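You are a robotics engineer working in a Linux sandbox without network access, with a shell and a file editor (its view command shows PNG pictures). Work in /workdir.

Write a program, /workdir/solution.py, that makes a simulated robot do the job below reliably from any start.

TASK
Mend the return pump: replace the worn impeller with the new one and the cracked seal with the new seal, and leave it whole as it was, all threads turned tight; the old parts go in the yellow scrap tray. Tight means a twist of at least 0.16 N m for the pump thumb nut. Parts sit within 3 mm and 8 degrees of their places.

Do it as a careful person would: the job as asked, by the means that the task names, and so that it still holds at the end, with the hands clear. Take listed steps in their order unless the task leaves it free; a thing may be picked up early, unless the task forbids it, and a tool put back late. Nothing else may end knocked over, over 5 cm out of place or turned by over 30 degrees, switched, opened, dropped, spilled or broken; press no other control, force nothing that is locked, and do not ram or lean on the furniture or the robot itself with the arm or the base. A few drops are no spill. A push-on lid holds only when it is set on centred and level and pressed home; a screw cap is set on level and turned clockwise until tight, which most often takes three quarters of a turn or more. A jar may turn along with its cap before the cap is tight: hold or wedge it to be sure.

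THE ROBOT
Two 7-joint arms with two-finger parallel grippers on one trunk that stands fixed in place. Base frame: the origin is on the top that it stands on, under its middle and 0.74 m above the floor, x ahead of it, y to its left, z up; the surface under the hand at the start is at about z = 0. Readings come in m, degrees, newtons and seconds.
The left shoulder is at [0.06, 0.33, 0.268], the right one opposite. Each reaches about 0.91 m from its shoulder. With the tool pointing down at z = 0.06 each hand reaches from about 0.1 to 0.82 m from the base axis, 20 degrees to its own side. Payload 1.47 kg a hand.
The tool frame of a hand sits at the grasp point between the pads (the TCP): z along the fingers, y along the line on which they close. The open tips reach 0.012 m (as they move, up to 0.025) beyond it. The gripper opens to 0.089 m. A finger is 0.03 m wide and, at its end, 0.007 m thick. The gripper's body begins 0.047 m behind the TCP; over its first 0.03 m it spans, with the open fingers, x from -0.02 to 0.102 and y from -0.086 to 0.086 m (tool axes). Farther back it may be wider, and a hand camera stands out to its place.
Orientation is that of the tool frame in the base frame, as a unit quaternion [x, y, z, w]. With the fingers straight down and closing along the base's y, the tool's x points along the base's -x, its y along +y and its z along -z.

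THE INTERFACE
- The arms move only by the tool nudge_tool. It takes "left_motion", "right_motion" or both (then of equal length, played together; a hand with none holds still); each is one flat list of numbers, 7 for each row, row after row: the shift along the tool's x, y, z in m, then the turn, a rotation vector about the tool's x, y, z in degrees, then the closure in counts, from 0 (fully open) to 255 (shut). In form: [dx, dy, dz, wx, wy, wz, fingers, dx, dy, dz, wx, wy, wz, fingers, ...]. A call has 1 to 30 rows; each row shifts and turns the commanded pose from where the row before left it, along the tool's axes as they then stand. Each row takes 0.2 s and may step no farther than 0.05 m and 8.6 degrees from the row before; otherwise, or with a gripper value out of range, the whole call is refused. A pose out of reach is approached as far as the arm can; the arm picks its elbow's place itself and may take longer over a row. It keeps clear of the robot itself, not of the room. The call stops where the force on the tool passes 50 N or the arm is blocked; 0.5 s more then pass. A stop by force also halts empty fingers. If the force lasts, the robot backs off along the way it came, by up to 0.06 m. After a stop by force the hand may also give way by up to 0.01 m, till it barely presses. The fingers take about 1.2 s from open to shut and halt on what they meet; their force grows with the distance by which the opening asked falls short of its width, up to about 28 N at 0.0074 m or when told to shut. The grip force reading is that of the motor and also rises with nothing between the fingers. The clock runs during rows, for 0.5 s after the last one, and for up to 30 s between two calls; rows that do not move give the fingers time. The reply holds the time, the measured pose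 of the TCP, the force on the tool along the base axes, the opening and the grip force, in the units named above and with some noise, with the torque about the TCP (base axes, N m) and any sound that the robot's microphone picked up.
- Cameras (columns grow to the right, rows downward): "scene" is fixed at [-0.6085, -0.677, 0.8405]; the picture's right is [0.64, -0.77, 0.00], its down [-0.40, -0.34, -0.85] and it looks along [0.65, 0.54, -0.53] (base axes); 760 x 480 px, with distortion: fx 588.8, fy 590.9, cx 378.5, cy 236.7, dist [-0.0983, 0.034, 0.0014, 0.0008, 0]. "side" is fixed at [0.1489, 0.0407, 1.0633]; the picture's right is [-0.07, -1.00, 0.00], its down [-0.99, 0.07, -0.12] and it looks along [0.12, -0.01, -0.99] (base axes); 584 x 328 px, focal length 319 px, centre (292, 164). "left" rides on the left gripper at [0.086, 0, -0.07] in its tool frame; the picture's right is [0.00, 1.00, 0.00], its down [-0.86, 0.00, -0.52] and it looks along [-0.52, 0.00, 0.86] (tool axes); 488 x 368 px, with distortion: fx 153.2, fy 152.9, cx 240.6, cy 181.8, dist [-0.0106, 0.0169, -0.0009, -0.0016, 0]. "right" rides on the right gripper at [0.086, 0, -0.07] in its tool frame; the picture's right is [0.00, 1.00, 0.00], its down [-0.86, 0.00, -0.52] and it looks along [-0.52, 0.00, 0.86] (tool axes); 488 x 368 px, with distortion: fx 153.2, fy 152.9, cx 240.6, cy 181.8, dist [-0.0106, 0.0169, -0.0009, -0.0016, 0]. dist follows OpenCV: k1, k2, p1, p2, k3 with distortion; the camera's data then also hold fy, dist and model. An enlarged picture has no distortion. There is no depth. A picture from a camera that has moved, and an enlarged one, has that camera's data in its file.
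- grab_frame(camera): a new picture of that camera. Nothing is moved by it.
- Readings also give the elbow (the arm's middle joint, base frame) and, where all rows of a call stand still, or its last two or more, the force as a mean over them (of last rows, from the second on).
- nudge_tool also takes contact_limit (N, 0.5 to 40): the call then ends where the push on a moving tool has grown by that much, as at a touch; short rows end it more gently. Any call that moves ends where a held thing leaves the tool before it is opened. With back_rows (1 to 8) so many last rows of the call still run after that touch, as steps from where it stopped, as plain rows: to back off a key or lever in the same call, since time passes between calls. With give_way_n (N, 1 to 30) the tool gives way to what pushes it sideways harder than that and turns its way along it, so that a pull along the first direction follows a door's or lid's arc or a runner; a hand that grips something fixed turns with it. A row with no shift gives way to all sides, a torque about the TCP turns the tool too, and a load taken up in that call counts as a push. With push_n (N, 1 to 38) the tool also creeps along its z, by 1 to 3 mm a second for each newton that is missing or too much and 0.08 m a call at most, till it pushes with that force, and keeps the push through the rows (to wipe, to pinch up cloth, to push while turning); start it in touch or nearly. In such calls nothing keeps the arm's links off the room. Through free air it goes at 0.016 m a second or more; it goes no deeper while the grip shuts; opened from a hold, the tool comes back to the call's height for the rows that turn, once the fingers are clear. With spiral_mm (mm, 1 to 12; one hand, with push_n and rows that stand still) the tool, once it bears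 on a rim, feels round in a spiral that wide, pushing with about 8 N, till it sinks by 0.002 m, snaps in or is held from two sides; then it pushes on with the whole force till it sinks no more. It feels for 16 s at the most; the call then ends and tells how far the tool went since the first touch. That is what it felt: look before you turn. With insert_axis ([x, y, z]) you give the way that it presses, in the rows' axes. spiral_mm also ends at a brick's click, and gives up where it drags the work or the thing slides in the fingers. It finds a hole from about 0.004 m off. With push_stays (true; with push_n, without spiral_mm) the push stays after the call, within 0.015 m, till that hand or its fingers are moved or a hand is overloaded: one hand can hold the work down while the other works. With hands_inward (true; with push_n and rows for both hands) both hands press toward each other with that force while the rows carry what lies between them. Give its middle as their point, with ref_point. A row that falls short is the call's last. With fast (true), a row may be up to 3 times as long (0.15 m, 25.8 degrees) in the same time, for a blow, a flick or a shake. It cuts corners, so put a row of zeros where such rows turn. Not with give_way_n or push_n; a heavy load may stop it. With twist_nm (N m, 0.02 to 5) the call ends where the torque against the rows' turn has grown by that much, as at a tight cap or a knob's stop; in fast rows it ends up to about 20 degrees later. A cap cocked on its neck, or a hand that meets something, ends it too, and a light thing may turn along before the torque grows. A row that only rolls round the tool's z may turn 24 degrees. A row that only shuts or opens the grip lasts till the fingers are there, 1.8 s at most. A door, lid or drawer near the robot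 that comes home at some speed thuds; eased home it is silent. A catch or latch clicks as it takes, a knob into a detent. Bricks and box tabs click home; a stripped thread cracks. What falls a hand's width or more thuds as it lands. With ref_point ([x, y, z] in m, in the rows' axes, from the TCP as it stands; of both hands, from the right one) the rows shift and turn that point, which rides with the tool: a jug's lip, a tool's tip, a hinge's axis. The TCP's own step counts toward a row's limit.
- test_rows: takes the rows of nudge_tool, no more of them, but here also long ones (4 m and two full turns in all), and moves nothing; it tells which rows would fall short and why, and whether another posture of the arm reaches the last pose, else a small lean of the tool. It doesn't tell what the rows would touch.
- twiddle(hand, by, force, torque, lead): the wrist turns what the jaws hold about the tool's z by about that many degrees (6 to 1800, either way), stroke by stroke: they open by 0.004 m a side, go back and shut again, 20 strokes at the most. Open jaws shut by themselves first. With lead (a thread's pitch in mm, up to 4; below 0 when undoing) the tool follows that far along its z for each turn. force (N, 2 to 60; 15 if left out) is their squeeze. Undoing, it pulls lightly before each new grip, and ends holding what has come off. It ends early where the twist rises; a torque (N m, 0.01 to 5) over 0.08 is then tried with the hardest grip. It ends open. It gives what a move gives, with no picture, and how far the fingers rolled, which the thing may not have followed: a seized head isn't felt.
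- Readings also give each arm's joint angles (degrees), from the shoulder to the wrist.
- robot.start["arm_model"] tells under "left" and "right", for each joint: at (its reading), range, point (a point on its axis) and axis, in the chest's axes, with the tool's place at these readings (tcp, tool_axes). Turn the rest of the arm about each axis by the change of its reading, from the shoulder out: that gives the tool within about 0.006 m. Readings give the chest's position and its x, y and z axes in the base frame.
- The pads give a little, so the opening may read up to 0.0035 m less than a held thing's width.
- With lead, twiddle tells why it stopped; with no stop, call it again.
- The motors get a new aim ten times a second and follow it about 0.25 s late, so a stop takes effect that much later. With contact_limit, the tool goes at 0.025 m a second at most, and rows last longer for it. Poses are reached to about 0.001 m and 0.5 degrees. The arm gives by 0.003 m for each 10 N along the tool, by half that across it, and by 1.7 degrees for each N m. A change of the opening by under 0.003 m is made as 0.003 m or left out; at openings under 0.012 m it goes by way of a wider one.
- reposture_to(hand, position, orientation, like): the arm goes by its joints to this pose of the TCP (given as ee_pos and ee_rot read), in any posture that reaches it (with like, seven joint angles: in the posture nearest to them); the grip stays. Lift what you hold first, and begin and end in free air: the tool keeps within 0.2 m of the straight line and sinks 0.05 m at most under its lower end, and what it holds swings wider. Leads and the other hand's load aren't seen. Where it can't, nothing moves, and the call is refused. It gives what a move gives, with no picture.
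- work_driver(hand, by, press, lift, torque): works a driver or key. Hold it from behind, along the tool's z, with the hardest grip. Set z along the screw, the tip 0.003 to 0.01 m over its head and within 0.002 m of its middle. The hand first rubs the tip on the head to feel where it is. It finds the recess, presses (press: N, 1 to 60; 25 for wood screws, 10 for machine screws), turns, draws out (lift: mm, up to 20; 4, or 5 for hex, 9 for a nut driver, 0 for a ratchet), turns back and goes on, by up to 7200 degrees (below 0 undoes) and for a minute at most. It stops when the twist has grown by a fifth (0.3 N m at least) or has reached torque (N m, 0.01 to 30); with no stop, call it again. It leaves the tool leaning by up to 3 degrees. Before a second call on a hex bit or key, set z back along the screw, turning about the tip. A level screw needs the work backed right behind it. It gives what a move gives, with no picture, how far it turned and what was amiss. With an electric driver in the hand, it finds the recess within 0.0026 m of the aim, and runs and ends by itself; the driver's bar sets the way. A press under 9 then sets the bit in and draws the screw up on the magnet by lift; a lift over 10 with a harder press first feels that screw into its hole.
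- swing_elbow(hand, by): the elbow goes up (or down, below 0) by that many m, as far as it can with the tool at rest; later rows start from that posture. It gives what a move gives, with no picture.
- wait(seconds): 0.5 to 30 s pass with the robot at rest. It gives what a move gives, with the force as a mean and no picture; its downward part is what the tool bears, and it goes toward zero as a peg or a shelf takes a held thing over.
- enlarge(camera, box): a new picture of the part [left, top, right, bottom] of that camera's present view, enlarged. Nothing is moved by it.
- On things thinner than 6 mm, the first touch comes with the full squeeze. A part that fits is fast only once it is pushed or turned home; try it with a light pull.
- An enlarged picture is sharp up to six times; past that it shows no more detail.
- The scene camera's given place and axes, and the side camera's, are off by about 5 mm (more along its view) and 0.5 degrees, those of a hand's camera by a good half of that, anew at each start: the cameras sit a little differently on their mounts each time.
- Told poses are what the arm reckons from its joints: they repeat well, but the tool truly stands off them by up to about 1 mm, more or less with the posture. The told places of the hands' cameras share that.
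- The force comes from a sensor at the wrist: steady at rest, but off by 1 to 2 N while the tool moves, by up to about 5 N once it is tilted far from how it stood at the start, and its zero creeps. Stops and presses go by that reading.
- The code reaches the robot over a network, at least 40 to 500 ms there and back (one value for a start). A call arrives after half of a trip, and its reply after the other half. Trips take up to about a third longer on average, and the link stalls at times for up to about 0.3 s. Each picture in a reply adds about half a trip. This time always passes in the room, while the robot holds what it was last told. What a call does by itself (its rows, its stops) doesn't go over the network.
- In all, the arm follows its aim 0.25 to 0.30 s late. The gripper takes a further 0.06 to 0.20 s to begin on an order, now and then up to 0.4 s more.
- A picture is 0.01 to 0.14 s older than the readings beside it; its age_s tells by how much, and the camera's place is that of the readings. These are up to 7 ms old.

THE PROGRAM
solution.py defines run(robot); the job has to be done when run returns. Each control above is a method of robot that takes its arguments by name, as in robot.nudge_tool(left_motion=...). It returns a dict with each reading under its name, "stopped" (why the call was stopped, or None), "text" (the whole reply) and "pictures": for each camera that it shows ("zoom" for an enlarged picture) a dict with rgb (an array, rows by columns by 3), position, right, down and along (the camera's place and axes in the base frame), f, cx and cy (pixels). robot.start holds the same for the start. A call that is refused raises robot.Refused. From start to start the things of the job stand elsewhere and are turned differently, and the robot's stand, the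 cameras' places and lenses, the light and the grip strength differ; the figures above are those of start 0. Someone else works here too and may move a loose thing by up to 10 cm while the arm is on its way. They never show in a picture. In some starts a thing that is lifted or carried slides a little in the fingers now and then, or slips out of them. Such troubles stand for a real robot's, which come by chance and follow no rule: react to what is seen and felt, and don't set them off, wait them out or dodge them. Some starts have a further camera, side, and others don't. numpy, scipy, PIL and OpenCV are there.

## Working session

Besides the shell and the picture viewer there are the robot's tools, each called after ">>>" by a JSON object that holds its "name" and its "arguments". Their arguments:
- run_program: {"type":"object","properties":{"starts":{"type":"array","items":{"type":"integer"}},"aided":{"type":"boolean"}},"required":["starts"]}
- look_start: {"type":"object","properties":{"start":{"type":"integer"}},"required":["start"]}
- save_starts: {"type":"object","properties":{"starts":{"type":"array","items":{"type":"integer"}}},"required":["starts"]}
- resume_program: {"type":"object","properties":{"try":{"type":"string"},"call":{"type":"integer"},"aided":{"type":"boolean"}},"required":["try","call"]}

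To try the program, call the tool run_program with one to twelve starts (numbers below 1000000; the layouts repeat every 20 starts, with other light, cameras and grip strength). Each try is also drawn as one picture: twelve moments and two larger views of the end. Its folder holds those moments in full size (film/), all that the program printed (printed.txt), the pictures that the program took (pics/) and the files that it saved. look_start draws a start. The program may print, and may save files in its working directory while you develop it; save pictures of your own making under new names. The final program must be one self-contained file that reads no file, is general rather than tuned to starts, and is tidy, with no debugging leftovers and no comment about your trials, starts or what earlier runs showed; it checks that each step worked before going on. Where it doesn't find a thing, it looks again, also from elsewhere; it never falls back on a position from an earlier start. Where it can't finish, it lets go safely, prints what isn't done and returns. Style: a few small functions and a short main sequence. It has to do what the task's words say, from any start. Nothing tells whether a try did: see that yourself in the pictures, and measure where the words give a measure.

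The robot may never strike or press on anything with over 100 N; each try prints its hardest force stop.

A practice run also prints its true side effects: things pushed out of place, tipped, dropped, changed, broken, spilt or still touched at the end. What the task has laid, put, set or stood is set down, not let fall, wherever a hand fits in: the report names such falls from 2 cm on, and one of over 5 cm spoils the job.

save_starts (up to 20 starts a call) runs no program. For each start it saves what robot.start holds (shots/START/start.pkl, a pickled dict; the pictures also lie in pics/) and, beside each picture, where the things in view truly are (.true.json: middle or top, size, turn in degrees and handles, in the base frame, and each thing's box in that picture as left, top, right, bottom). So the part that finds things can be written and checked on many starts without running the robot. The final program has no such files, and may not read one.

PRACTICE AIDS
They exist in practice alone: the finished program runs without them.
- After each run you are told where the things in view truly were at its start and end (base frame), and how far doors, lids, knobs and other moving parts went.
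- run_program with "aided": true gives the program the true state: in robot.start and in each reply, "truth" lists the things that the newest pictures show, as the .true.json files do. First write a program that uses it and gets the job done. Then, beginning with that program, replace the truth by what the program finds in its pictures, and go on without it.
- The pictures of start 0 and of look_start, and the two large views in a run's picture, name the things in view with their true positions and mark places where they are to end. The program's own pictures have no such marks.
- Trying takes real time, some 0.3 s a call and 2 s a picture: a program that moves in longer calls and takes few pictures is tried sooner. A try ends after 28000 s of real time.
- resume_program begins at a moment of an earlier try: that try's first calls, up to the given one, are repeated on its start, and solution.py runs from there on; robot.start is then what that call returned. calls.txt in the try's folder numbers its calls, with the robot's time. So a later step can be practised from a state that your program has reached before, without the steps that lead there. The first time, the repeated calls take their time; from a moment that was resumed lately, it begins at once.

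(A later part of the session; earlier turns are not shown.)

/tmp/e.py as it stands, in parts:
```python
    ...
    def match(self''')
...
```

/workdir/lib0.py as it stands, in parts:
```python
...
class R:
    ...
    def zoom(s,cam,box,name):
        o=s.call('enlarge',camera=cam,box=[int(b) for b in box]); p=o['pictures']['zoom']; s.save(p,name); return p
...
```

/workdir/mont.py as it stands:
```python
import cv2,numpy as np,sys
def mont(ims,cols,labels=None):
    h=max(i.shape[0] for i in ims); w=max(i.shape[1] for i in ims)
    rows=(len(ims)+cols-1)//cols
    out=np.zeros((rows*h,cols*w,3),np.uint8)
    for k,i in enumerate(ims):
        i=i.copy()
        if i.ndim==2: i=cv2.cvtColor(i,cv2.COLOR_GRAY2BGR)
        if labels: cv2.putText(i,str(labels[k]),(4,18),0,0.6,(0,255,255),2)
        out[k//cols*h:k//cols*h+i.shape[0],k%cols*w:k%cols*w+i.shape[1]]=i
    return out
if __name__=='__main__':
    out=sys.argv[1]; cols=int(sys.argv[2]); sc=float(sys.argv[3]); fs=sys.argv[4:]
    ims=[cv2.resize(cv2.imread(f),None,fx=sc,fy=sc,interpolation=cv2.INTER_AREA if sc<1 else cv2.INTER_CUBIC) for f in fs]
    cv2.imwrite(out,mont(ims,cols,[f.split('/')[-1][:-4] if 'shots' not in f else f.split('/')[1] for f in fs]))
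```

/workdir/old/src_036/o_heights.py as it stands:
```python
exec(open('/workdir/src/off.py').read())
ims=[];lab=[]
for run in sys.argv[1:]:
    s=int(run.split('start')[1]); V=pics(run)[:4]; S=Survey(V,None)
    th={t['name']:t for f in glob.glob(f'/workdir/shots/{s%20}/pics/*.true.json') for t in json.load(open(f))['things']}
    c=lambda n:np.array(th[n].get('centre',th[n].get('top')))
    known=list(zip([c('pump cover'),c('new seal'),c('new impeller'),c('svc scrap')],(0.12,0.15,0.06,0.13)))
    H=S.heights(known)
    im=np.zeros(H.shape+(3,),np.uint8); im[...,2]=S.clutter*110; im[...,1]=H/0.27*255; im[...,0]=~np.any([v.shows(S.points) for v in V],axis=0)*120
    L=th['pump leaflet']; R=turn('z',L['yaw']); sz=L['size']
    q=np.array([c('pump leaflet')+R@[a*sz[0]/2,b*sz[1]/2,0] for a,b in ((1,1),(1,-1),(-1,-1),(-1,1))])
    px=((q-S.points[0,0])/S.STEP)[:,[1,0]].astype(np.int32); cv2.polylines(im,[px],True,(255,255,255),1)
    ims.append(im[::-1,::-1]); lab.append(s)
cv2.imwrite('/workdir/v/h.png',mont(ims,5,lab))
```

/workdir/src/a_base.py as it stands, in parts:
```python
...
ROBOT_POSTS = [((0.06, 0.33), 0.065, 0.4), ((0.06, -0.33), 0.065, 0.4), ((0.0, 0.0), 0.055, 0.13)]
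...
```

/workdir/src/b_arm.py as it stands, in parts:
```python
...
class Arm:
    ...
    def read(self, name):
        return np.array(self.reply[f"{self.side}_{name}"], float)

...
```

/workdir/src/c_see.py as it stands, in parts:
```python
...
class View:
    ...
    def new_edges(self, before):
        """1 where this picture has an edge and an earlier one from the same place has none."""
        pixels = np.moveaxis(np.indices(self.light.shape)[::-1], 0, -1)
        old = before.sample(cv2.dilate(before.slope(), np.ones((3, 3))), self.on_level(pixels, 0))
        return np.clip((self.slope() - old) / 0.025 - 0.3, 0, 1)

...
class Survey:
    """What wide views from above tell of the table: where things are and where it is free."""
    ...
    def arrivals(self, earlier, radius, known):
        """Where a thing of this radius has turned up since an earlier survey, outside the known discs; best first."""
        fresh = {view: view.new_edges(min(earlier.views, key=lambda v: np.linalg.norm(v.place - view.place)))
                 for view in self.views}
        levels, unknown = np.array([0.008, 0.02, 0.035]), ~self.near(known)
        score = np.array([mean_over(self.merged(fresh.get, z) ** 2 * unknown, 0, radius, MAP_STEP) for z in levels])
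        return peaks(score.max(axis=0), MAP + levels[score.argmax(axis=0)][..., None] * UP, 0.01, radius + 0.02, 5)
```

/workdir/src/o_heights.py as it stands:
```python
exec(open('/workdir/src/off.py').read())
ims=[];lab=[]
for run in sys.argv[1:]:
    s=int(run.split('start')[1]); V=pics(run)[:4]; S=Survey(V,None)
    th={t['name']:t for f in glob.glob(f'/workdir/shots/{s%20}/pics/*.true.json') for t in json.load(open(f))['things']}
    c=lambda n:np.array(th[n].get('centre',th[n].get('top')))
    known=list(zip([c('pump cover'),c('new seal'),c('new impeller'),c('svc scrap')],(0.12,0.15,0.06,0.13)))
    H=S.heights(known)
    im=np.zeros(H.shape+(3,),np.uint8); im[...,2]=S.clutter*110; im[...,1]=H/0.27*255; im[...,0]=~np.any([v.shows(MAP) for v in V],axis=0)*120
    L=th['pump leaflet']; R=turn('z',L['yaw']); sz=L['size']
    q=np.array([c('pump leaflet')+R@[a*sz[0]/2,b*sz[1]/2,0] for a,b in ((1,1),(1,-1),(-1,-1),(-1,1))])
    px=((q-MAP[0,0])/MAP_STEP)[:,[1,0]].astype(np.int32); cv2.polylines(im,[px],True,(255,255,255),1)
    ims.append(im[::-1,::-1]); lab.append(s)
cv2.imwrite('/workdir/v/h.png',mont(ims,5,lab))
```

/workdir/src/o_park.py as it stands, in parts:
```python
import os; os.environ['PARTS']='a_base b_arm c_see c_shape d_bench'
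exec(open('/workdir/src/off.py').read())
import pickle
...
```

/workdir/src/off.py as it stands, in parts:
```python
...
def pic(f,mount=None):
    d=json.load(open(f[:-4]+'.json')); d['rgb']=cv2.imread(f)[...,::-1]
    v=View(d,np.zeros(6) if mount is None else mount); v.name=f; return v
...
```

```bash
cd /workdir; sed -n 741,752p runs/037_start113/log.txt | cut -c1-170; sed -n 801,811p runs/037_start113/log.txt | cut -c1-170; echo; sed -n 830,839p runs/037_start116/log.txt | cut -c1-170;  sed -n 884,888p runs/037_start116/log.txt | cut -c1-170; grep "T spares" runs/037_start116/log.txt; python3 src/o_heights.py runs/037_start{116,117,106,108}; cat > picat.py <<'E'
import sys,re,glob
def pic_at(run,line):
    L=open(f'/workdir/runs/{run}/log.txt').read().split('\n')[:line]
    return sorted(glob.glob(f'/workdir/runs/{run}/pics/*zoom.png'),key=lambda f:int(f.split('/')[-1].split('_')[0]))[:sum(bool(re.match(r'\d+ pic',l)) for l in L)]
if __name__=='__main__':
    for a in sys.argv[1:]:
        r,l,n=a.split(':'); print(*pic_at(r,int(l))[-int(n):])
E
python3 mont.py v/c.png 3 0.9 $(python3 picat.py 037_start116:906:3 037_start106:821:3 037_start108:321:3 037_start105:427:3)
```

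```text
# plan cover left 9.98 tests 2 [([0.566, 0.308, 0.03], 6, 30, 121, 0.25), ([0.571, 0.311, 0.065], -53, 60, 31, 0.0)]
546 nud l t 892.1 [0.5698, 0.0902, 0.3397] F [0.2, 0.0, 0.6] gap 0.0423 0.1 q [24, 18, 2, 76, -1, 86, 0]  
547 nud l t 894.4 [0.5654, 0.3083, 0.1996] F [0.2, -0.1, 0.4] gap 0.0423 0.1 q [8, 36, -6, 71, 0, 103, -8]  
548 nud l t 896.9 [0.5646, 0.3087, 0.0731] F [0.3, -0.6, 0.9] gap 0.0423 0.0 q [9, 42, -8, 82, 1, 86, -8]  
   T pump cover [0.515, 0.341, 0.034] -156.0 121
549 nud l t 899.4 [0.5674, 0.3064, 0.0526] F [0.1, 0.0, 0.7] gap 0.0423 0.1 q [9, 44, -7, 82, 1, 84, -8] {'contact_limit': 4} 
550 nud l t 900.3 [0.5662, 0.3089, 0.048] F [0.0, -0.2, 0.9] gap 0.0423 0.1 q [9, 44, -7, 82, 1, 83, -8]  
551 nud l t 901.2 [0.5663, 0.3087, 0.048] F [-0.2, -0.2, 0.8] gap 0.0423 0.0 q [9, 44, -7, 82, 1, 83, -8]  
552 nud l t 902.1 [0.567, 0.3077, 0.0481] F [-0.1, -0.2, 0.8] gap 0.0423 0.0 q [9, 44, -7, 82, 1, 83, -8]  
553 nud l t 904.0 [0.5658, 0.3081, 0.0299] F [0.0, -0.2, 0.8] gap 0.0423 0.0 q [9, 46, -7, 83, 1, 81, -8] {'contact_limit': 4} 
554 nud l t 905.7 [0.5658, 0.3082, 0.03] F [0.1, -0.1, 0.7] gap 0.0 23.0 q [9, 46, -7, 83, 1, 81, -8]  
# TROUBLE the cover is not in the fingers
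# plan cover left 10.26 tests 2 [([0.532, 0.327, 0.03], 42, 30, 121, 0.48), ([0.571, 0.311, 0.065], -53, 60, 31, 0.0)]
600 nud l t 1009.1 [0.5702, 0.091, 0.3399] F [0.0, -0.3, 0.5] gap 0.0423 0.1 q [26, 18, -1, 75, 0, 87, 0]  
601 nud l t 1011.2 [0.531, 0.3265, 0.2] F [0.2, -0.7, 0.2] gap 0.0423 0.0 q [15, 19, -6, 98, -18, 86, -39]  
602 nud l t 1013.0 [0.5321, 0.3258, 0.0749] F [-0.1, -0.2, -0.4] gap 0.0423 0.1 q [14, 28, -5, 105, -19, 70, -33]  
   T pump cover [0.527, 0.464, -0.059] 175.0 15
603 nud l t 1014.7 [0.5312, 0.3264, 0.0501] F [0.1, -0.3, 0.4] gap 0.0423 0.0 q [14, 31, -5, 106, -19, 67, -32] {'contact_limit': 4} ['heard: thud']
   T pump cover [0.555, 0.313, -0.721] -88.0 136
604 nud l t 1015.6 [0.5316, 0.3265, 0.0482] F [0.1, -0.4, 0.6] gap 0.0423 0.0 q [14, 31, -5, 106, -19, 67, -33]  
605 nud l t 1017.7 [0.5322, 0.3268, 0.03] F [0.3, -0.6, 0.5] gap 0.0423 0.2 q [14, 33, -5, 106, -20, 65, -32] {'contact_limit': 4} 
606 nud l t 1019.2 [0.5319, 0.3266, 0.0299] F [0.2, -0.5, 0.4] gap 0.0 21.5 q [14, 33, -5, 106, -20, 64, -32]  
# TROUBLE the cover is not in the fingers

653 nud l t 1264.0 [0.291, -0.092, 0.1998] F [0.3, 0.4, -0.2] gap 0.0053 26.9 q [62, 4, 0, 118, 0, 59, -22]  
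   T new seal [0.29, -0.092, 0.157] 97.0 88
654 nud l t 1265.9 [0.2661, -0.0633, 0.2011] F [0.3, 0.3, 0.1] gap 0.0053 27.0 q [55, 15, -2, 102, 17, 87, -30]  
   T new seal [0.245, -0.057, 0.164] 105.0 62
655 nud l t 1268.2 [0.266, -0.0631, 0.0626] F [0.3, 0.5, 0.3] gap 0.0053 26.9 q [57, 26, -3, 111, 19, 68, -36]  
   T new seal [0.245, -0.056, 0.026] 105.0 63
656 nud l t 1269.7 [0.266, -0.0629, 0.0615] F [-0.4, 1.2, 0.2] gap 0.0053 26.6 q [57, 26, -3, 111, 19, 68, -36] {'contact_limit': 3} ["stopped in row 3 (left hand): the f
   T new seal [0.245, -0.056, 0.025] 105.0 63
# set down 0.0237
# TROUBLE there is no bare place for the new seal
# sight new seal 0.03 [-0.1 -0.2 -0.4]
690 nud r t 1328.3 [0.2841, -0.0644, 0.0439] F [0.5, 0.0, 0.1] gap 0.0176 0.0 q [63, 1, -15, 152, 13, 31, -31]  
691 nud r t 1329.4 [0.2852, -0.0641, 0.0441] F [0.3, -0.1, 0.1] gap 0.0176 0.0 q [63, 1, -15, 152, 13, 31, -31]  
692 nud r t 1331.4 [0.2854, -0.0638, 0.0348] F [0.7, -0.1, 0.5] gap 0.0176 0.0 q [63, 2, -15, 152, 15, 29, -32] {'contact_limit': 4} ["stopped in row 6 (right hand): the 
# TROUBLE something is in the way of the fingers at the new seal
   T spares board [0.316, -0.113, 0.016] -94.0 0
   T spares board [0.343, -0.113, 0.016] -90.0 0
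   T spares board [0.344, -0.113, 0.016] -90.0 0
```

View /workdir/v/c.png

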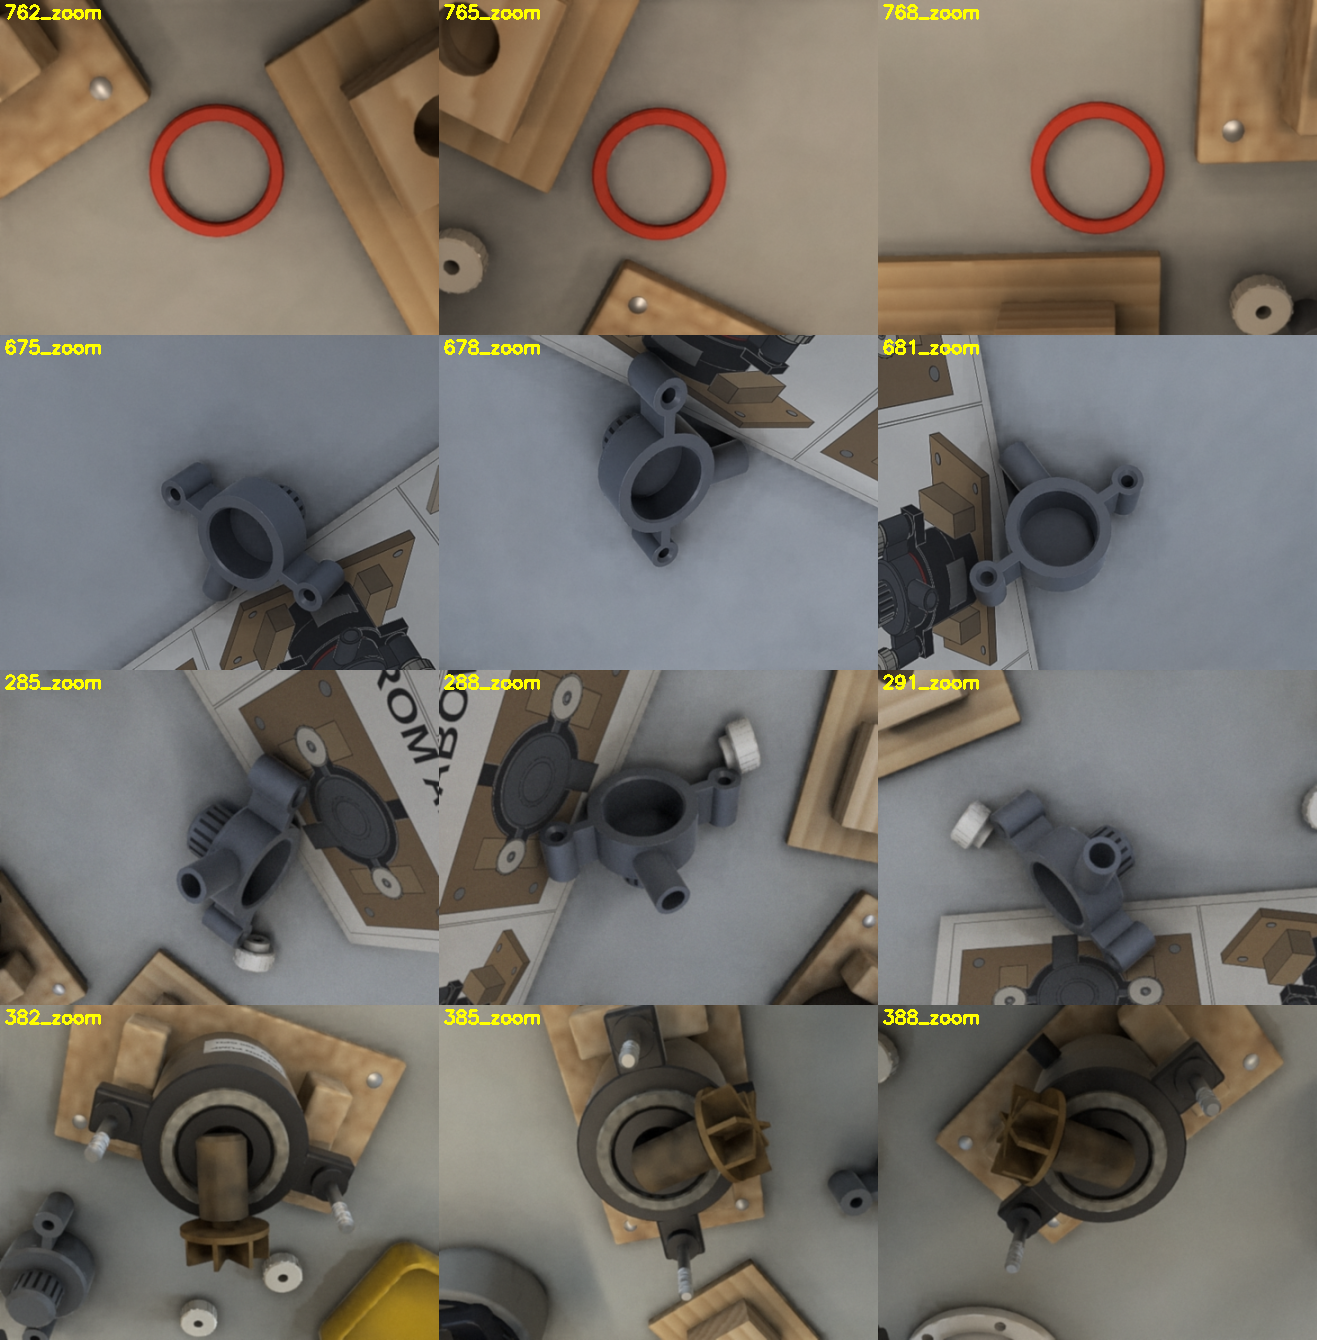

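```bash
cd /workdir; sed -n 1617,1642p runs/037_start102/log.txt | cut -c1-230; grep -n "test" runs/037_start102/log.txt | sed -n '/^14[3-4]/p' | cut -c1-200 | head -6; cat > src/o_arr.py <<'E'
exec(open('/workdir/src/off.py').read())
from picat import pic_at
import re
def second(run,after):
    L=open(f'/workdir/runs/{run}/log.txt').read().split('\n'); i=after
    while not (' rep r' in L[i] and '[0.42' in L[i].replace('0.419','0.42')): i+=1
    n=len(pic_at(run,i)); return pic_at(run,10**6)[n:n+4]
if __name__=='__main__':
  ims=[]
  for a in sys.argv[1:]:
    run,after,r=a.split(':'); A=Survey([pic(f) for f in pic_at(run,10**6)[:4]],None); B=Survey([pic(f) for f in second(run,int(after))],None)
    print(np.round(B.arrivals(A,float(r),[(p,q+.012) for p,q,_ in ROBOT_POSTS]),2).tolist())
    for u,v in zip(A.views,B.views): ims+=[cv2.resize(x,(340,256),interpolation=cv2.INTER_AREA) for x in (cv2.imread(u.name),cv2.imread(v.name),(v.new_edges(u)*255).astype(np.uint8))]
  cv2.imwrite('/workdir/v/c.png',mont(ims,3))
E
python3 src/o_arr.py 037_start117:1048:0.04
```

```text
# plan thumb nut left 24.44 tests 38 [([0.104, -0.241, 0.026], 3, 60, 51, 7.18), ([0.162, -0.186, 0.028], 65, 60, 51, 1.64)]
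1269 nud l t 1798.5 [0.1108, -0.0292, 0.3401] F [0.3, -0.1, 0.7] gap 0.0363 0.0 q [79, -22, 2, 121, 1, 82, -1]  
1270 nud l t 1801.1 [0.1045, -0.239, 0.2012] F [1.7, -0.7, 2.2] gap 0.0363 0.1 q [117, 14, -38, 144, -19, -36, 19]  
1271 nud l t 1802.7 [0.1051, -0.2372, 0.1055] F [1.7, -0.7, 2.1] gap 0.0363 0.1 q [113, 35, -34, 141, -15, -53, 24]  ['the left wrist leant on something, up to 49 N', 'stops so far: 1', 'stopped in row 5 (left hand): the arm was b
# TROUBLE the left arm did not get through: stopped in row 5 (left hand): the arm was blocked (hand on something outside); the commanded pose is now the measured one
1272 nud l t 1803.5 [0.1051, -0.2372, 0.1054] F [1.9, -0.9, 2.1] gap 0.0363 0.1 q [113, 35, -34, 141, -15, -53, 24]  ['the left wrist leant on something, up to 14 N', 'stops so far: 1']
1273 nud l t 1804.9 [0.105, -0.2371, 0.1549] F [1.7, -0.7, 2.2] gap 0.0363 0.0 q [114, 24, -35, 143, -17, -45, 21]  ['the left wrist leant on something, up to 14 N', 'stops so far: 1']
1274 nud l t 1806.1 [0.1049, -0.2371, 0.1991] F [2.1, -0.4, 2.5] gap 0.0363 0.1 q [116, 14, -36, 144, -18, -37, 18]  ['stops so far: 1']
# STEP screw the second nut on after call 1274
1275 nud l t 1810.4 [0.1048, -0.237, 0.226] F [1.9, -0.8, 2.2] gap 0.0363 0.1 q [117, 9, -37, 144, -17, -32, 16]  ['stops so far: 1']
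# TROUBLE the left arm did not get through: it fell short
1276 nud l t 1811.2 [0.1047, -0.2369, 0.2258] F [1.8, -1.0, 2.2] gap 0.0363 0.1 q [117, 9, -37, 144, -17, -32, 16]  ['stops so far: 1']
# STEP screw the second nut on after call 1276
1277 rep l t 1816.8 [0.1101, -0.0294, 0.3401] F [0.2, -0.4, 0.8] gap 0.0363 0.1 q [80, -22, 2, 120, 1, 82, -1]  ['stops so far: 1']
1278 test left left hand would fall short: row 4, 5, 6 (row 4: the arm would meet the other arm; short by 0.006 m and 4.0 degrees; no clear posture reaches the last pose from 
1279 rep l t 1819.1 [0.4954, 0.1276, 0.8497] F [2.9, 1.6, -0.1] gap 0.0363 0.1 q [31, -2, -5, 47, -1, 66, 0]  ['stops so far: 1']
1280 rep r t 1821.5 [0.1186, 0.0251, 0.34] F [0.3, -0.7, 0.3] gap 0.0888 0.1 q [78, -23, 2, 121, 1, 82, -1]  ['stops so far: 1']
1281 test right ok
1282 test right ok
# plan thumb nut right 15.94 tests 3 [([0.112, -0.258, 0.038], -28, 37, 51, 3.38), ([0.154, -0.196, 0.04], 14, 30, 47, 0.0)]
1283 nud r t 1823.2 [0.119, 0.0253, 0.3403] F [0.1, -0.8, 0.2] gap 0.0366 0.0 q [78, -23, 2, 121, 1, 82, -1]  ['stops so far: 1']
1284 nud r t 1825.5 [0.1127, -0.2473, 0.2055] F [0.0, -0.8, -0.1] gap 0.0366 0.0 q [68, -47, -19, 158, -2, 102, -19]  ['stops so far: 1']
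1285 nud r t 1827.2 [0.1127, -0.2544, 0.1148] F [-0.4, -0.8, -0.4] gap 0.0366 0.1 q [58, -36, -14, 169, -2, 83, -28]  ['stops so far: 1']
# TROUBLE the right arm did not get through: it fell short
1286 nud r t 1828.1 [0.113, -0.2547, 0.1153] F [-0.3, -0.7, -0.5] gap 0.0366 0.0 q [58, -36, -14, 169, -2, 83, -28]  ['stops so far: 1']
1287 nud r t 1829.5 [0.1124, -0.2554, 0.1656] F [0.6, -0.5, 0.0] gap 0.0366 0.0 q [58, -43, -12, 164, -1, 95, -27]  ['stops so far: 1']
1431:1089 test left left hand would fall short: row 4, 6 (row 4: the arm would meet the other arm; short by 0.009 m and 5.0 degrees; no clear posture reaches the last pose from her
1434:1092 test right right hand would fall short: row 5 (row 5: the arm would meet the robot's body; short by 0.012 m and 0.0 degrees; another posture of the arm reaches the last po
1437:1095 test left left hand would fall short: row 3, 4, 5 (row 3: the arm would meet the other arm; short by 0.094 m and 14.0 degrees; no clear posture reaches the last pose from
1438:1096 test left left hand would fall short: row 2, 3, 4, 5 (row 2: the arm would meet the other arm; short by 0.008 m and 1.0 degrees; no clear posture reaches the last pose fr
1439:1097 test left left hand would fall short: row 3, 4, 5 (row 3: the arm would meet the other arm; short by 0.07 m and 9.0 degrees; no clear posture reaches the last pose from h
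1440:1098 test left left hand would fall short: row 3, 4, 5 (row 3: the arm would meet the other arm; short by 0.121 m and 12.0 degrees; no clear posture reaches the last pose from
[[0.33, 0.1, 0.01], [0.81, 0.44, 0.01], [0.73, 0.56, 0.04], [0.76, 0.42, 0.04], [0.86, 0.47, 0.01]]
```

View /workdir/v/c.png

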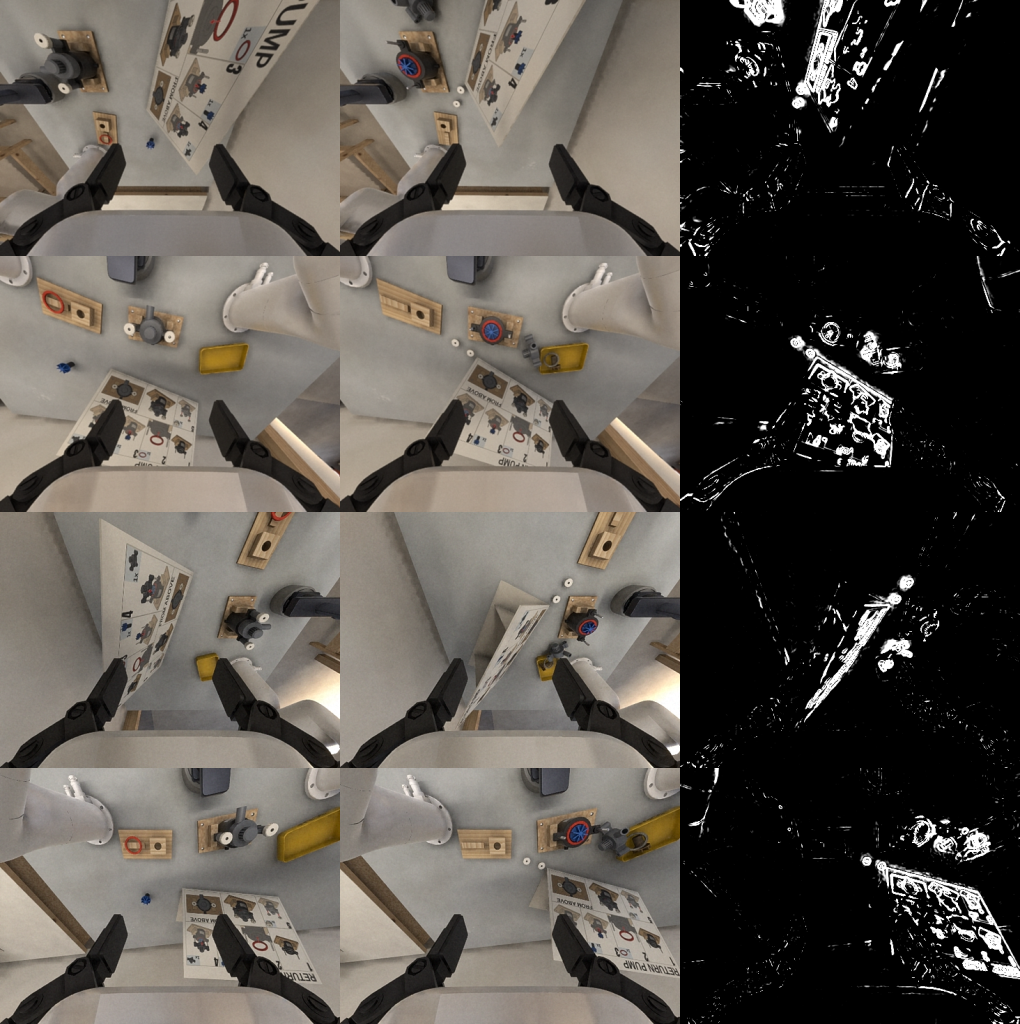

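```bash
cd /workdir; ls; wc -l src/*.py; cat build.sh; cat src/a_base.py src/b_arm.py
```

```text
__pycache__
body.py
build.sh
drops.py
geo.py
lg
lib0.py
mont.py
old
picat.py
pics
resume.sh
runs
shots
solution.py
src
start0
summ.py
v
  122 src/a_base.py
  207 src/b_arm.py
  279 src/c_see.py
   83 src/c_shape.py
  247 src/d_bench.py
  137 src/e_find.py
  403 src/f_steps.py
   14 src/o_arr.py
   15 src/o_fit.py
   14 src/o_heights.py
   24 src/o_held.py
   37 src/o_holes.py
   30 src/o_park.py
   17 src/o_right.py
   12 src/o_table.py
   26 src/off.py
   50 src/t_collect.py
   22 src/t_drop.py
   41 src/t_post.py
   33 src/t_reach.py
   21 src/t_seal.py
   16 src/t_torque.py
   26 src/t_tw.py
   70 src/z_dev.py
 1946 total
#!/bin/bash
cd /workdir
if [ "$1" = final ]; then cat src/[a-h]_*.py | grep -v '#D$' > solution.py; else cat src/[a-h]_*.py $1 src/z_dev.py > solution.py; fi
python3 -m py_compile solution.py && wc -l solution.py
"""Mend the return pump: new impeller and seal in, old ones to the scrap tray, nuts tight."""
from collections import namedtuple
from functools import cache
from itertools import islice, product

import cv2
import numpy as np
from scipy.ndimage import map_coordinates
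from scipy.optimize import least_squares
from scipy.spatial.transform import Rotation

UP = np.array([0.0, 0.0, 1.0])

# The robot (m).
SHOULDERS = {"left": np.array([0.06, 0.33, 0.268]), "right": np.array([0.06, -0.33, 0.268])}
WRIST_LENGTH, NEAREST, FARTHEST = 0.268, 0.24, 0.715
FULL_GAP, TIP_REACH = 0.0888, 0.025
CAMERA_IN_TOOL = np.array([0.086, 0.0, -0.07])
CAMERA_AXES = np.array([[0.0, -0.857, -0.515], [1.0, 0.0, 0.0], [0.0, -0.515, 0.857]])
ROBOT_POSTS = [((0.06, 0.33), 0.065, 0.4), ((0.06, -0.33), 0.065, 0.4), ((0.0, 0.0), 0.055, 0.13)]
TRAVEL_Z, SURVEY_Z = 0.20, 0.34

# The parts (m).
STUD_SPAN, STUD_TOP = 0.096, 0.119
NUT_TOP, NUT_HEIGHT, NUT_HOLE = 0.126, 0.017, 0.0033
THREAD, THREAD_TURN, STROKE, TIGHT, FIRM = 0.006, 2160, 220, 0.2, 0.3
EAR_TOP, EAR_HEIGHT, EAR_HOLE = 0.109, 0.026, 0.0035
IMPELLER_TOP, IMPELLER_HEIGHT = 0.096, 0.052
SEAL_SEAT, SEAL_RADIUS = 0.0805, 0.024
TRAY_HALF, TRAY_FLOOR, TRAY_RIM, TRAY_WALL = np.array([0.08, 0.05]), 0.004, 0.03, 0.007

# The search: stations of the right hand (x, y, yaw), and patches (colour, z, inner, outer, least share).
SURVEYS = [[(0.42, 0.0, -90), (0.2, 0.12, 10)], [(0.35, 0.12, -150), (0.5, -0.1, -30), (0.3, 0.05, 20)]]
SEAL_PATCH = "red", 0.02, 0.02, 0.028, 0.08
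IMPELLER_PATCH = "blue", 0.04, 0, 0.018, 0.1
TRAY_PATCH = "yellow", 0.015, 0, 0.08, 0.2
MAP_STEP, TALLEST = 0.004, 0.27
CLEAR_FIT, FAIR_FIT, MOST_TRIES = 0.42, 0.35, 8


class Trouble(Exception):
    """A step did not work."""


# ---------------------------------------------------------------- geometry

def turn(axis, degrees):
    return Rotation.from_euler(axis, degrees, degrees=True).as_matrix()


def pointing_down(yaw):
    """Axes of a tool that points down; its camera looks toward the heading yaw."""
    return turn("z", yaw) @ np.diag([-1.0, 1.0, -1.0])


def leaning(yaw, sideways, lean):
    return pointing_down(yaw) @ turn("x", sideways) @ turn("y", lean)


def unit(v):
    return v / np.linalg.norm(v, axis=-1, keepdims=True)


def heading(v):
    return float(np.degrees(np.arctan2(v[1], v[0])))


def toward(degrees):
    return turn("z", degrees)[:, 0]


def yaw_of(axes):
    return heading(axes[:, 1]) - 90


def wrap(degrees, period=360):
    return (degrees + period / 2) % period - period / 2


def tilt_of(axes):
    return float(np.degrees(np.arccos(np.clip(axes[2, 2], -1, 1))))


def at(p, z):
    return np.array([p[0], p[1], z])


def raised(pose, by):
    return pose[0] + by * UP, pose[1]


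def placed(pose, hold):
    """The tool's pose for a part in this pose that is held that way."""
    return pose[0] + pose[1] @ hold[0], pose[1] @ hold[1]


def apart(p, q):
    return float(np.hypot(p[0] - q[0], p[1] - q[1]))


def rotvec(matrix):
    return Rotation.from_matrix(matrix).as_rotvec()


def rotmat(vector):
    return Rotation.from_rotvec(vector).as_matrix()


def grid(middle, half, step):
    """Points on a level square; the first index runs along x, the second along y."""
    ticks = np.arange(-round(half / step), round(half / step) + 1) * step
    x, y = np.meshgrid(ticks, ticks, indexing="ij")
    return middle + np.stack([x, y, 0 * x], axis=-1)


MAP = grid(np.array([0.45, 0.0, 0.0]), 0.56, MAP_STEP)


def on_map(image, points):
    """What a map of the table holds under these points."""
    cells = np.clip(np.round((points - MAP[0, 0]) / MAP_STEP).astype(int), 0, len(image) - 1)
    return image[cells[..., 0], cells[..., 1]]


# ---------------------------------------------------------------- the arms

FINGER_POINTS = 42


@cache
def outline(gap):
    """Points on the outside of the fingers, then of the gripper's body and the wrist, in the tool's axes."""
    profile = (0, 0.025), (0.007, 0.025), (0, 0.012), (0.013, 0.012), (0, -0.005), (0.016, -0.005), (0.035, -0.03)
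    fingers = [(x, side * (gap / 2 + thick), z) for x in (-0.015, 0, 0.015) for side in (-1, 1) for thick, z in profile]
    body = [(x, y, -0.047) for x in np.linspace(-0.03, 0.11, 8) for y in np.linspace(-0.07, 0.07, 7)]
    wrist = [radius * toward(angle) - z * UP for angle in range(0, 360, 45)
             for z, radius in ((0.1, 0.05), (0.18, 0.06), (WRIST_LENGTH, 0.085))]
    return np.array(fingers + body + wrist)


class Room:
    """Where the hands are free to move: round the zone of the job, over the tall things on the table."""

    def __init__(self):
        self.zone, self.heights = np.array([[-1, -0.2], [0.45, 0.2]]), np.zeros(MAP.shape[:2])

    def take_in(self, p, radius):
        self.zone = np.array([np.minimum(self.zone[0], p[:2] - radius), np.maximum(self.zone[1], p[:2] + radius)])

    def nearest(self, p):
        return np.r_[np.clip(p[:2], *self.zone), p[2]]

    def clearance(self, pose, gap=FULL_GAP):
        """How far the hand stays from the tall things and from where a wall may be."""
        points = pose[0] + outline(gap) @ pose[1].T
        beyond = abs(points[:, :2] - np.clip(points[:, :2], *self.zone)).max()
        return min((points[:, 2] - on_map(self.heights, points)).min(), 0.2 - beyond)


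class Arm:
    """One arm with its gripper and camera. A pose is a pair: the TCP and the tool's axes."""

    def __init__(self, robot, side, room):
        self.robot, self.side, self.shoulder, self.room = robot, side, SHOULDERS[side], room
        self.sign = 1 if side == "right" else -1
        self.reply = robot.start
        self.aim, self.gap_asked = self.pose(), FULL_GAP
        self.mount, self.studs, self.resting, self.load = np.zeros(6), None, False, None

    def read(self, name):
        return np.array(self.reply[f"{self.side}_{name}"], float)

    def pose(self):
        return self.read("ee_pos"), Rotation.from_quat(self.read("ee_rot")).as_matrix()

    def gap(self):
        return float(self.read("finger_gap"))

    def bearing(self, p):
        return heading(p - self.shoulder)

    def wrist_of(self, pose):
        """Where the wrist stands from the shoulder, and its roll: 0 with the camera outward."""
        wrist = pose[0] - WRIST_LENGTH * pose[1][:, 2] - self.shoulder
        return wrist, wrap(heading(wrist) + 180 - yaw_of(pose[1]))

    def upright(self, p, roll=0):
        return np.array(p, float), pointing_down(self.bearing(p) + 180 - roll)

    def over(self, pose, z=TRAVEL_Z, nearest=NEAREST):
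        """The pose taken to height z, and shifted into reach if it has to be."""
        p, axes = at(pose[0], z), pose[1]
        wrist = self.wrist_of((p, axes))[0]
        radius = np.hypot(*wrist[:2])
        wanted = np.clip(radius, nearest, np.sqrt((FARTHEST - 0.01) ** 2 - wrist[2] ** 2))
        return p + toward(heading(wrist)) * (wanted - radius), axes

    def strain(self, pose):
        """0 for a pose that is easy on the arm, rising to infinity at its limits."""
        wrist, roll = self.wrist_of(pose)
        excess = np.array([(0.36 - np.hypot(*wrist[:2])) / (0.36 - NEAREST),
                           (np.linalg.norm(wrist) - 0.6) / (FARTHEST - 0.6), (abs(roll) - 30) / 115])
        return np.inf if excess.max() > 1 else float(np.sum(np.maximum(excess, 0) ** 2))

    def path(self, goals, step):
        """Poses through the goals, round the arm's own base and within the wrist's range."""
        poses, roll = [], self.sign * self.read("joint angles")[6]
        for (p0, r0), (p1, r1) in zip([self.aim] + goals, goals):
            spin = wrap(yaw_of(r1) - yaw_of(r0))
            roll += wrap(self.bearing(p1) - self.bearing(p0)) - spin
            if abs(roll) > 195:
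                spin, roll = spin + 360 * np.sign(roll), roll - 360 * np.sign(roll)
            tilt = rotvec(r0.T @ turn("z", -spin) @ r1)
            least = min(0.28, apart(p0, self.shoulder), apart(p1, self.shoulder))
            line = [p + toward(self.bearing(p)) * max(0, least - apart(p, self.shoulder))
                    for p in np.linspace(p0, p1, 41)]
            length = np.r_[0, np.cumsum(np.linalg.norm(np.diff(line, axis=0), axis=1) + 1e-9)]
            count = max(length[-1] / step, (abs(spin) + np.degrees(np.linalg.norm(tilt))) / 8.3, 1)
            poses.append([(np.array([np.interp(t * length[-1], length, c) for c in np.transpose(line)]),
                           turn("z", t * spin) @ r0 @ rotmat(t * tilt))
                          for t in np.linspace(0, 1, int(np.ceil(count)) + 1)[1:]])
        return poses

    def rows(self, poses, gap=None):
        counts = np.clip(255 * (1 - (self.gap_asked if gap is None else gap) / FULL_GAP), 0, 255)
        flat = []
        for (p0, r0), (p1, r1) in zip([self.aim] + poses, poses):
            flat += [*(r0.T @ (p1 - p0)), *np.degrees(rotvec(r0.T @ r1)), counts]
        return {f"{self.side}_motion": [float(v) for v in flat]}

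    def can_reach(self, goals, gap=None):
        poses = [pose for leg in self.path(goals, 0.04) for pose in leg[::-max(3, len(leg) // 4)][::-1]]
        try:
            return "fall short" not in self.robot.test_rows(**self.rows(poses, gap))["text"]
        except self.robot.Refused:
            return False

    def follow(self, poses, **limits):
        """Go through the poses; returns why the arm stopped, or None."""
        for i in range(0, len(poses), 30):
            part = poses[i:i + 30]
            self.reply = self.robot.nudge_tool(**self.rows(part), **limits)
            if self.reply["stopped"] or "push_n" in limits:
                self.aim = self.pose()
                return self.reply["stopped"]
            self.aim = part[-1]
        if np.linalg.norm(self.read("force")) < 2.5:
            (p, r), (p_true, r_true) = self.aim, self.pose()
            share = 0.4 if np.linalg.norm(p_true - p) < 0.0015 else 1
            self.aim = p + share * (p_true - p), r @ rotmat(share * rotvec(r.T @ r_true))
        return None

    def go(self, pose, step=0.04):
        """Move through free air; slowly and by feel where that is in doubt."""
        poses = self.path([pose], step)[0]
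        stopped = self.follow(poses, **{"contact_limit": 12} if min(map(self.room.clearance, poses)) < 0 else {})
        if stopped or np.linalg.norm(self.pose()[0] - pose[0]) > 0.012:
            raise Trouble(f"the {self.side} arm did not get through: {stopped or 'it fell short'}")

    def travel(self, pose, step=0.04):
        """Move across the table; where the straight way is tight, high up and within the zone of the job."""
        clear = [self.room.clearance(on_way) for on_way in [self.aim] + self.path([pose], 0.02)[0]]
        if min(clear) < min(clear[0], clear[-1], 0.025) - 0.005:
            for p, axes in (self.aim, pose):
                self.go(self.over((self.room.nearest(p), axes), SURVEY_Z), step)
        self.go(pose, step)

    def settle(self, pose):
        """Move through free air, to a fraction of a millimetre."""
        for _ in range(3):
            self.go(pose)
            if apart(self.pose()[0], pose[0]) < 0.0005:
                break

    def touch(self, pose, force=3, step=0.003):
        """Move toward the pose until something is felt; returns the height then left over it."""
        self.follow(self.path([pose], step)[0], contact_limit=force)
        return self.pose()[0][2] - pose[0][2]

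    def rise(self, z=TRAVEL_Z):
        """Straight up out of the work, then on to the height z."""
        if self.aim[0][2] < 0.12:
            self.go(raised(self.aim, 0.05), 0.015)
        if self.aim[0][2] < z - 0.005:
            self.go(self.over(self.aim, z, 0), 0.02)

    def jump(self, pose):
        """Go by the joints to a pose high in free air, with the elbow up; returns whether it could."""
        self.rise(SURVEY_Z - 0.04)
        if self.room.clearance(self.aim) < 0.02 and not self.resting:
            self.go(self.over((self.room.nearest(self.aim[0]), self.aim[1]), SURVEY_Z))
        wrist, roll = self.wrist_of(pose)
        try:
            self.reply = self.robot.reposture_to(
                hand=self.side, position=pose[0].tolist(), orientation=Rotation.from_matrix(pose[1]).as_quat().tolist(),
                like=[self.sign * heading(wrist), 0, 0, 100, 0, 80, self.sign * roll])
        except self.robot.Refused:
            return False
        self.aim, self.resting = self.pose(), False
        return not self.reply["stopped"]

    def rest(self):
        """Stand the arm up, out of the other one's way."""
        if not self.resting:
            p, axes = self.upright(at(self.shoulder + 0.48 * toward(25 * self.sign), 0.85))
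            self.resting = self.jump((p, axes @ turn("y", 70)))

    def fingers(self, gap):
        self.gap_asked = gap
        self.follow([self.aim])
        return self.gap()

    def twiddle(self, degrees, **limits):
        """Turn a nut along its thread with the hardest grip; returns what the robot tells of it."""
        self.reply = self.robot.twiddle(hand=self.side, by=degrees, force=60, lead=float(np.sign(degrees)), **limits)
        self.aim, self.gap_asked = self.pose(), 0 if self.read("grasp_force") > 5 else self.gap()
        return self.reply["text"]

    def look(self, p=None, radius=None):
        """A picture of the surroundings of p, or of all that the camera sees."""
        box = np.array([0, 0, 488, 368])
        if p is not None:
            tcp, axes = self.pose()
            x, y, z = CAMERA_AXES.T @ (axes.T @ (p - tcp) - CAMERA_IN_TOOL)
            half = np.minimum(153 * radius / max(z, 0.01) * np.array([4 / 3, 1]), [244, 184])
            middle = np.clip(np.array([241, 182]) + 153 * np.array([x, y]) / z, half, box[2:] - half)
            box = np.r_[middle - half, middle + half]
        reply = self.robot.enlarge(camera=self.side, box=[int(v) for v in box])
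        return View(reply["pictures"]["zoom"], self.mount)
```

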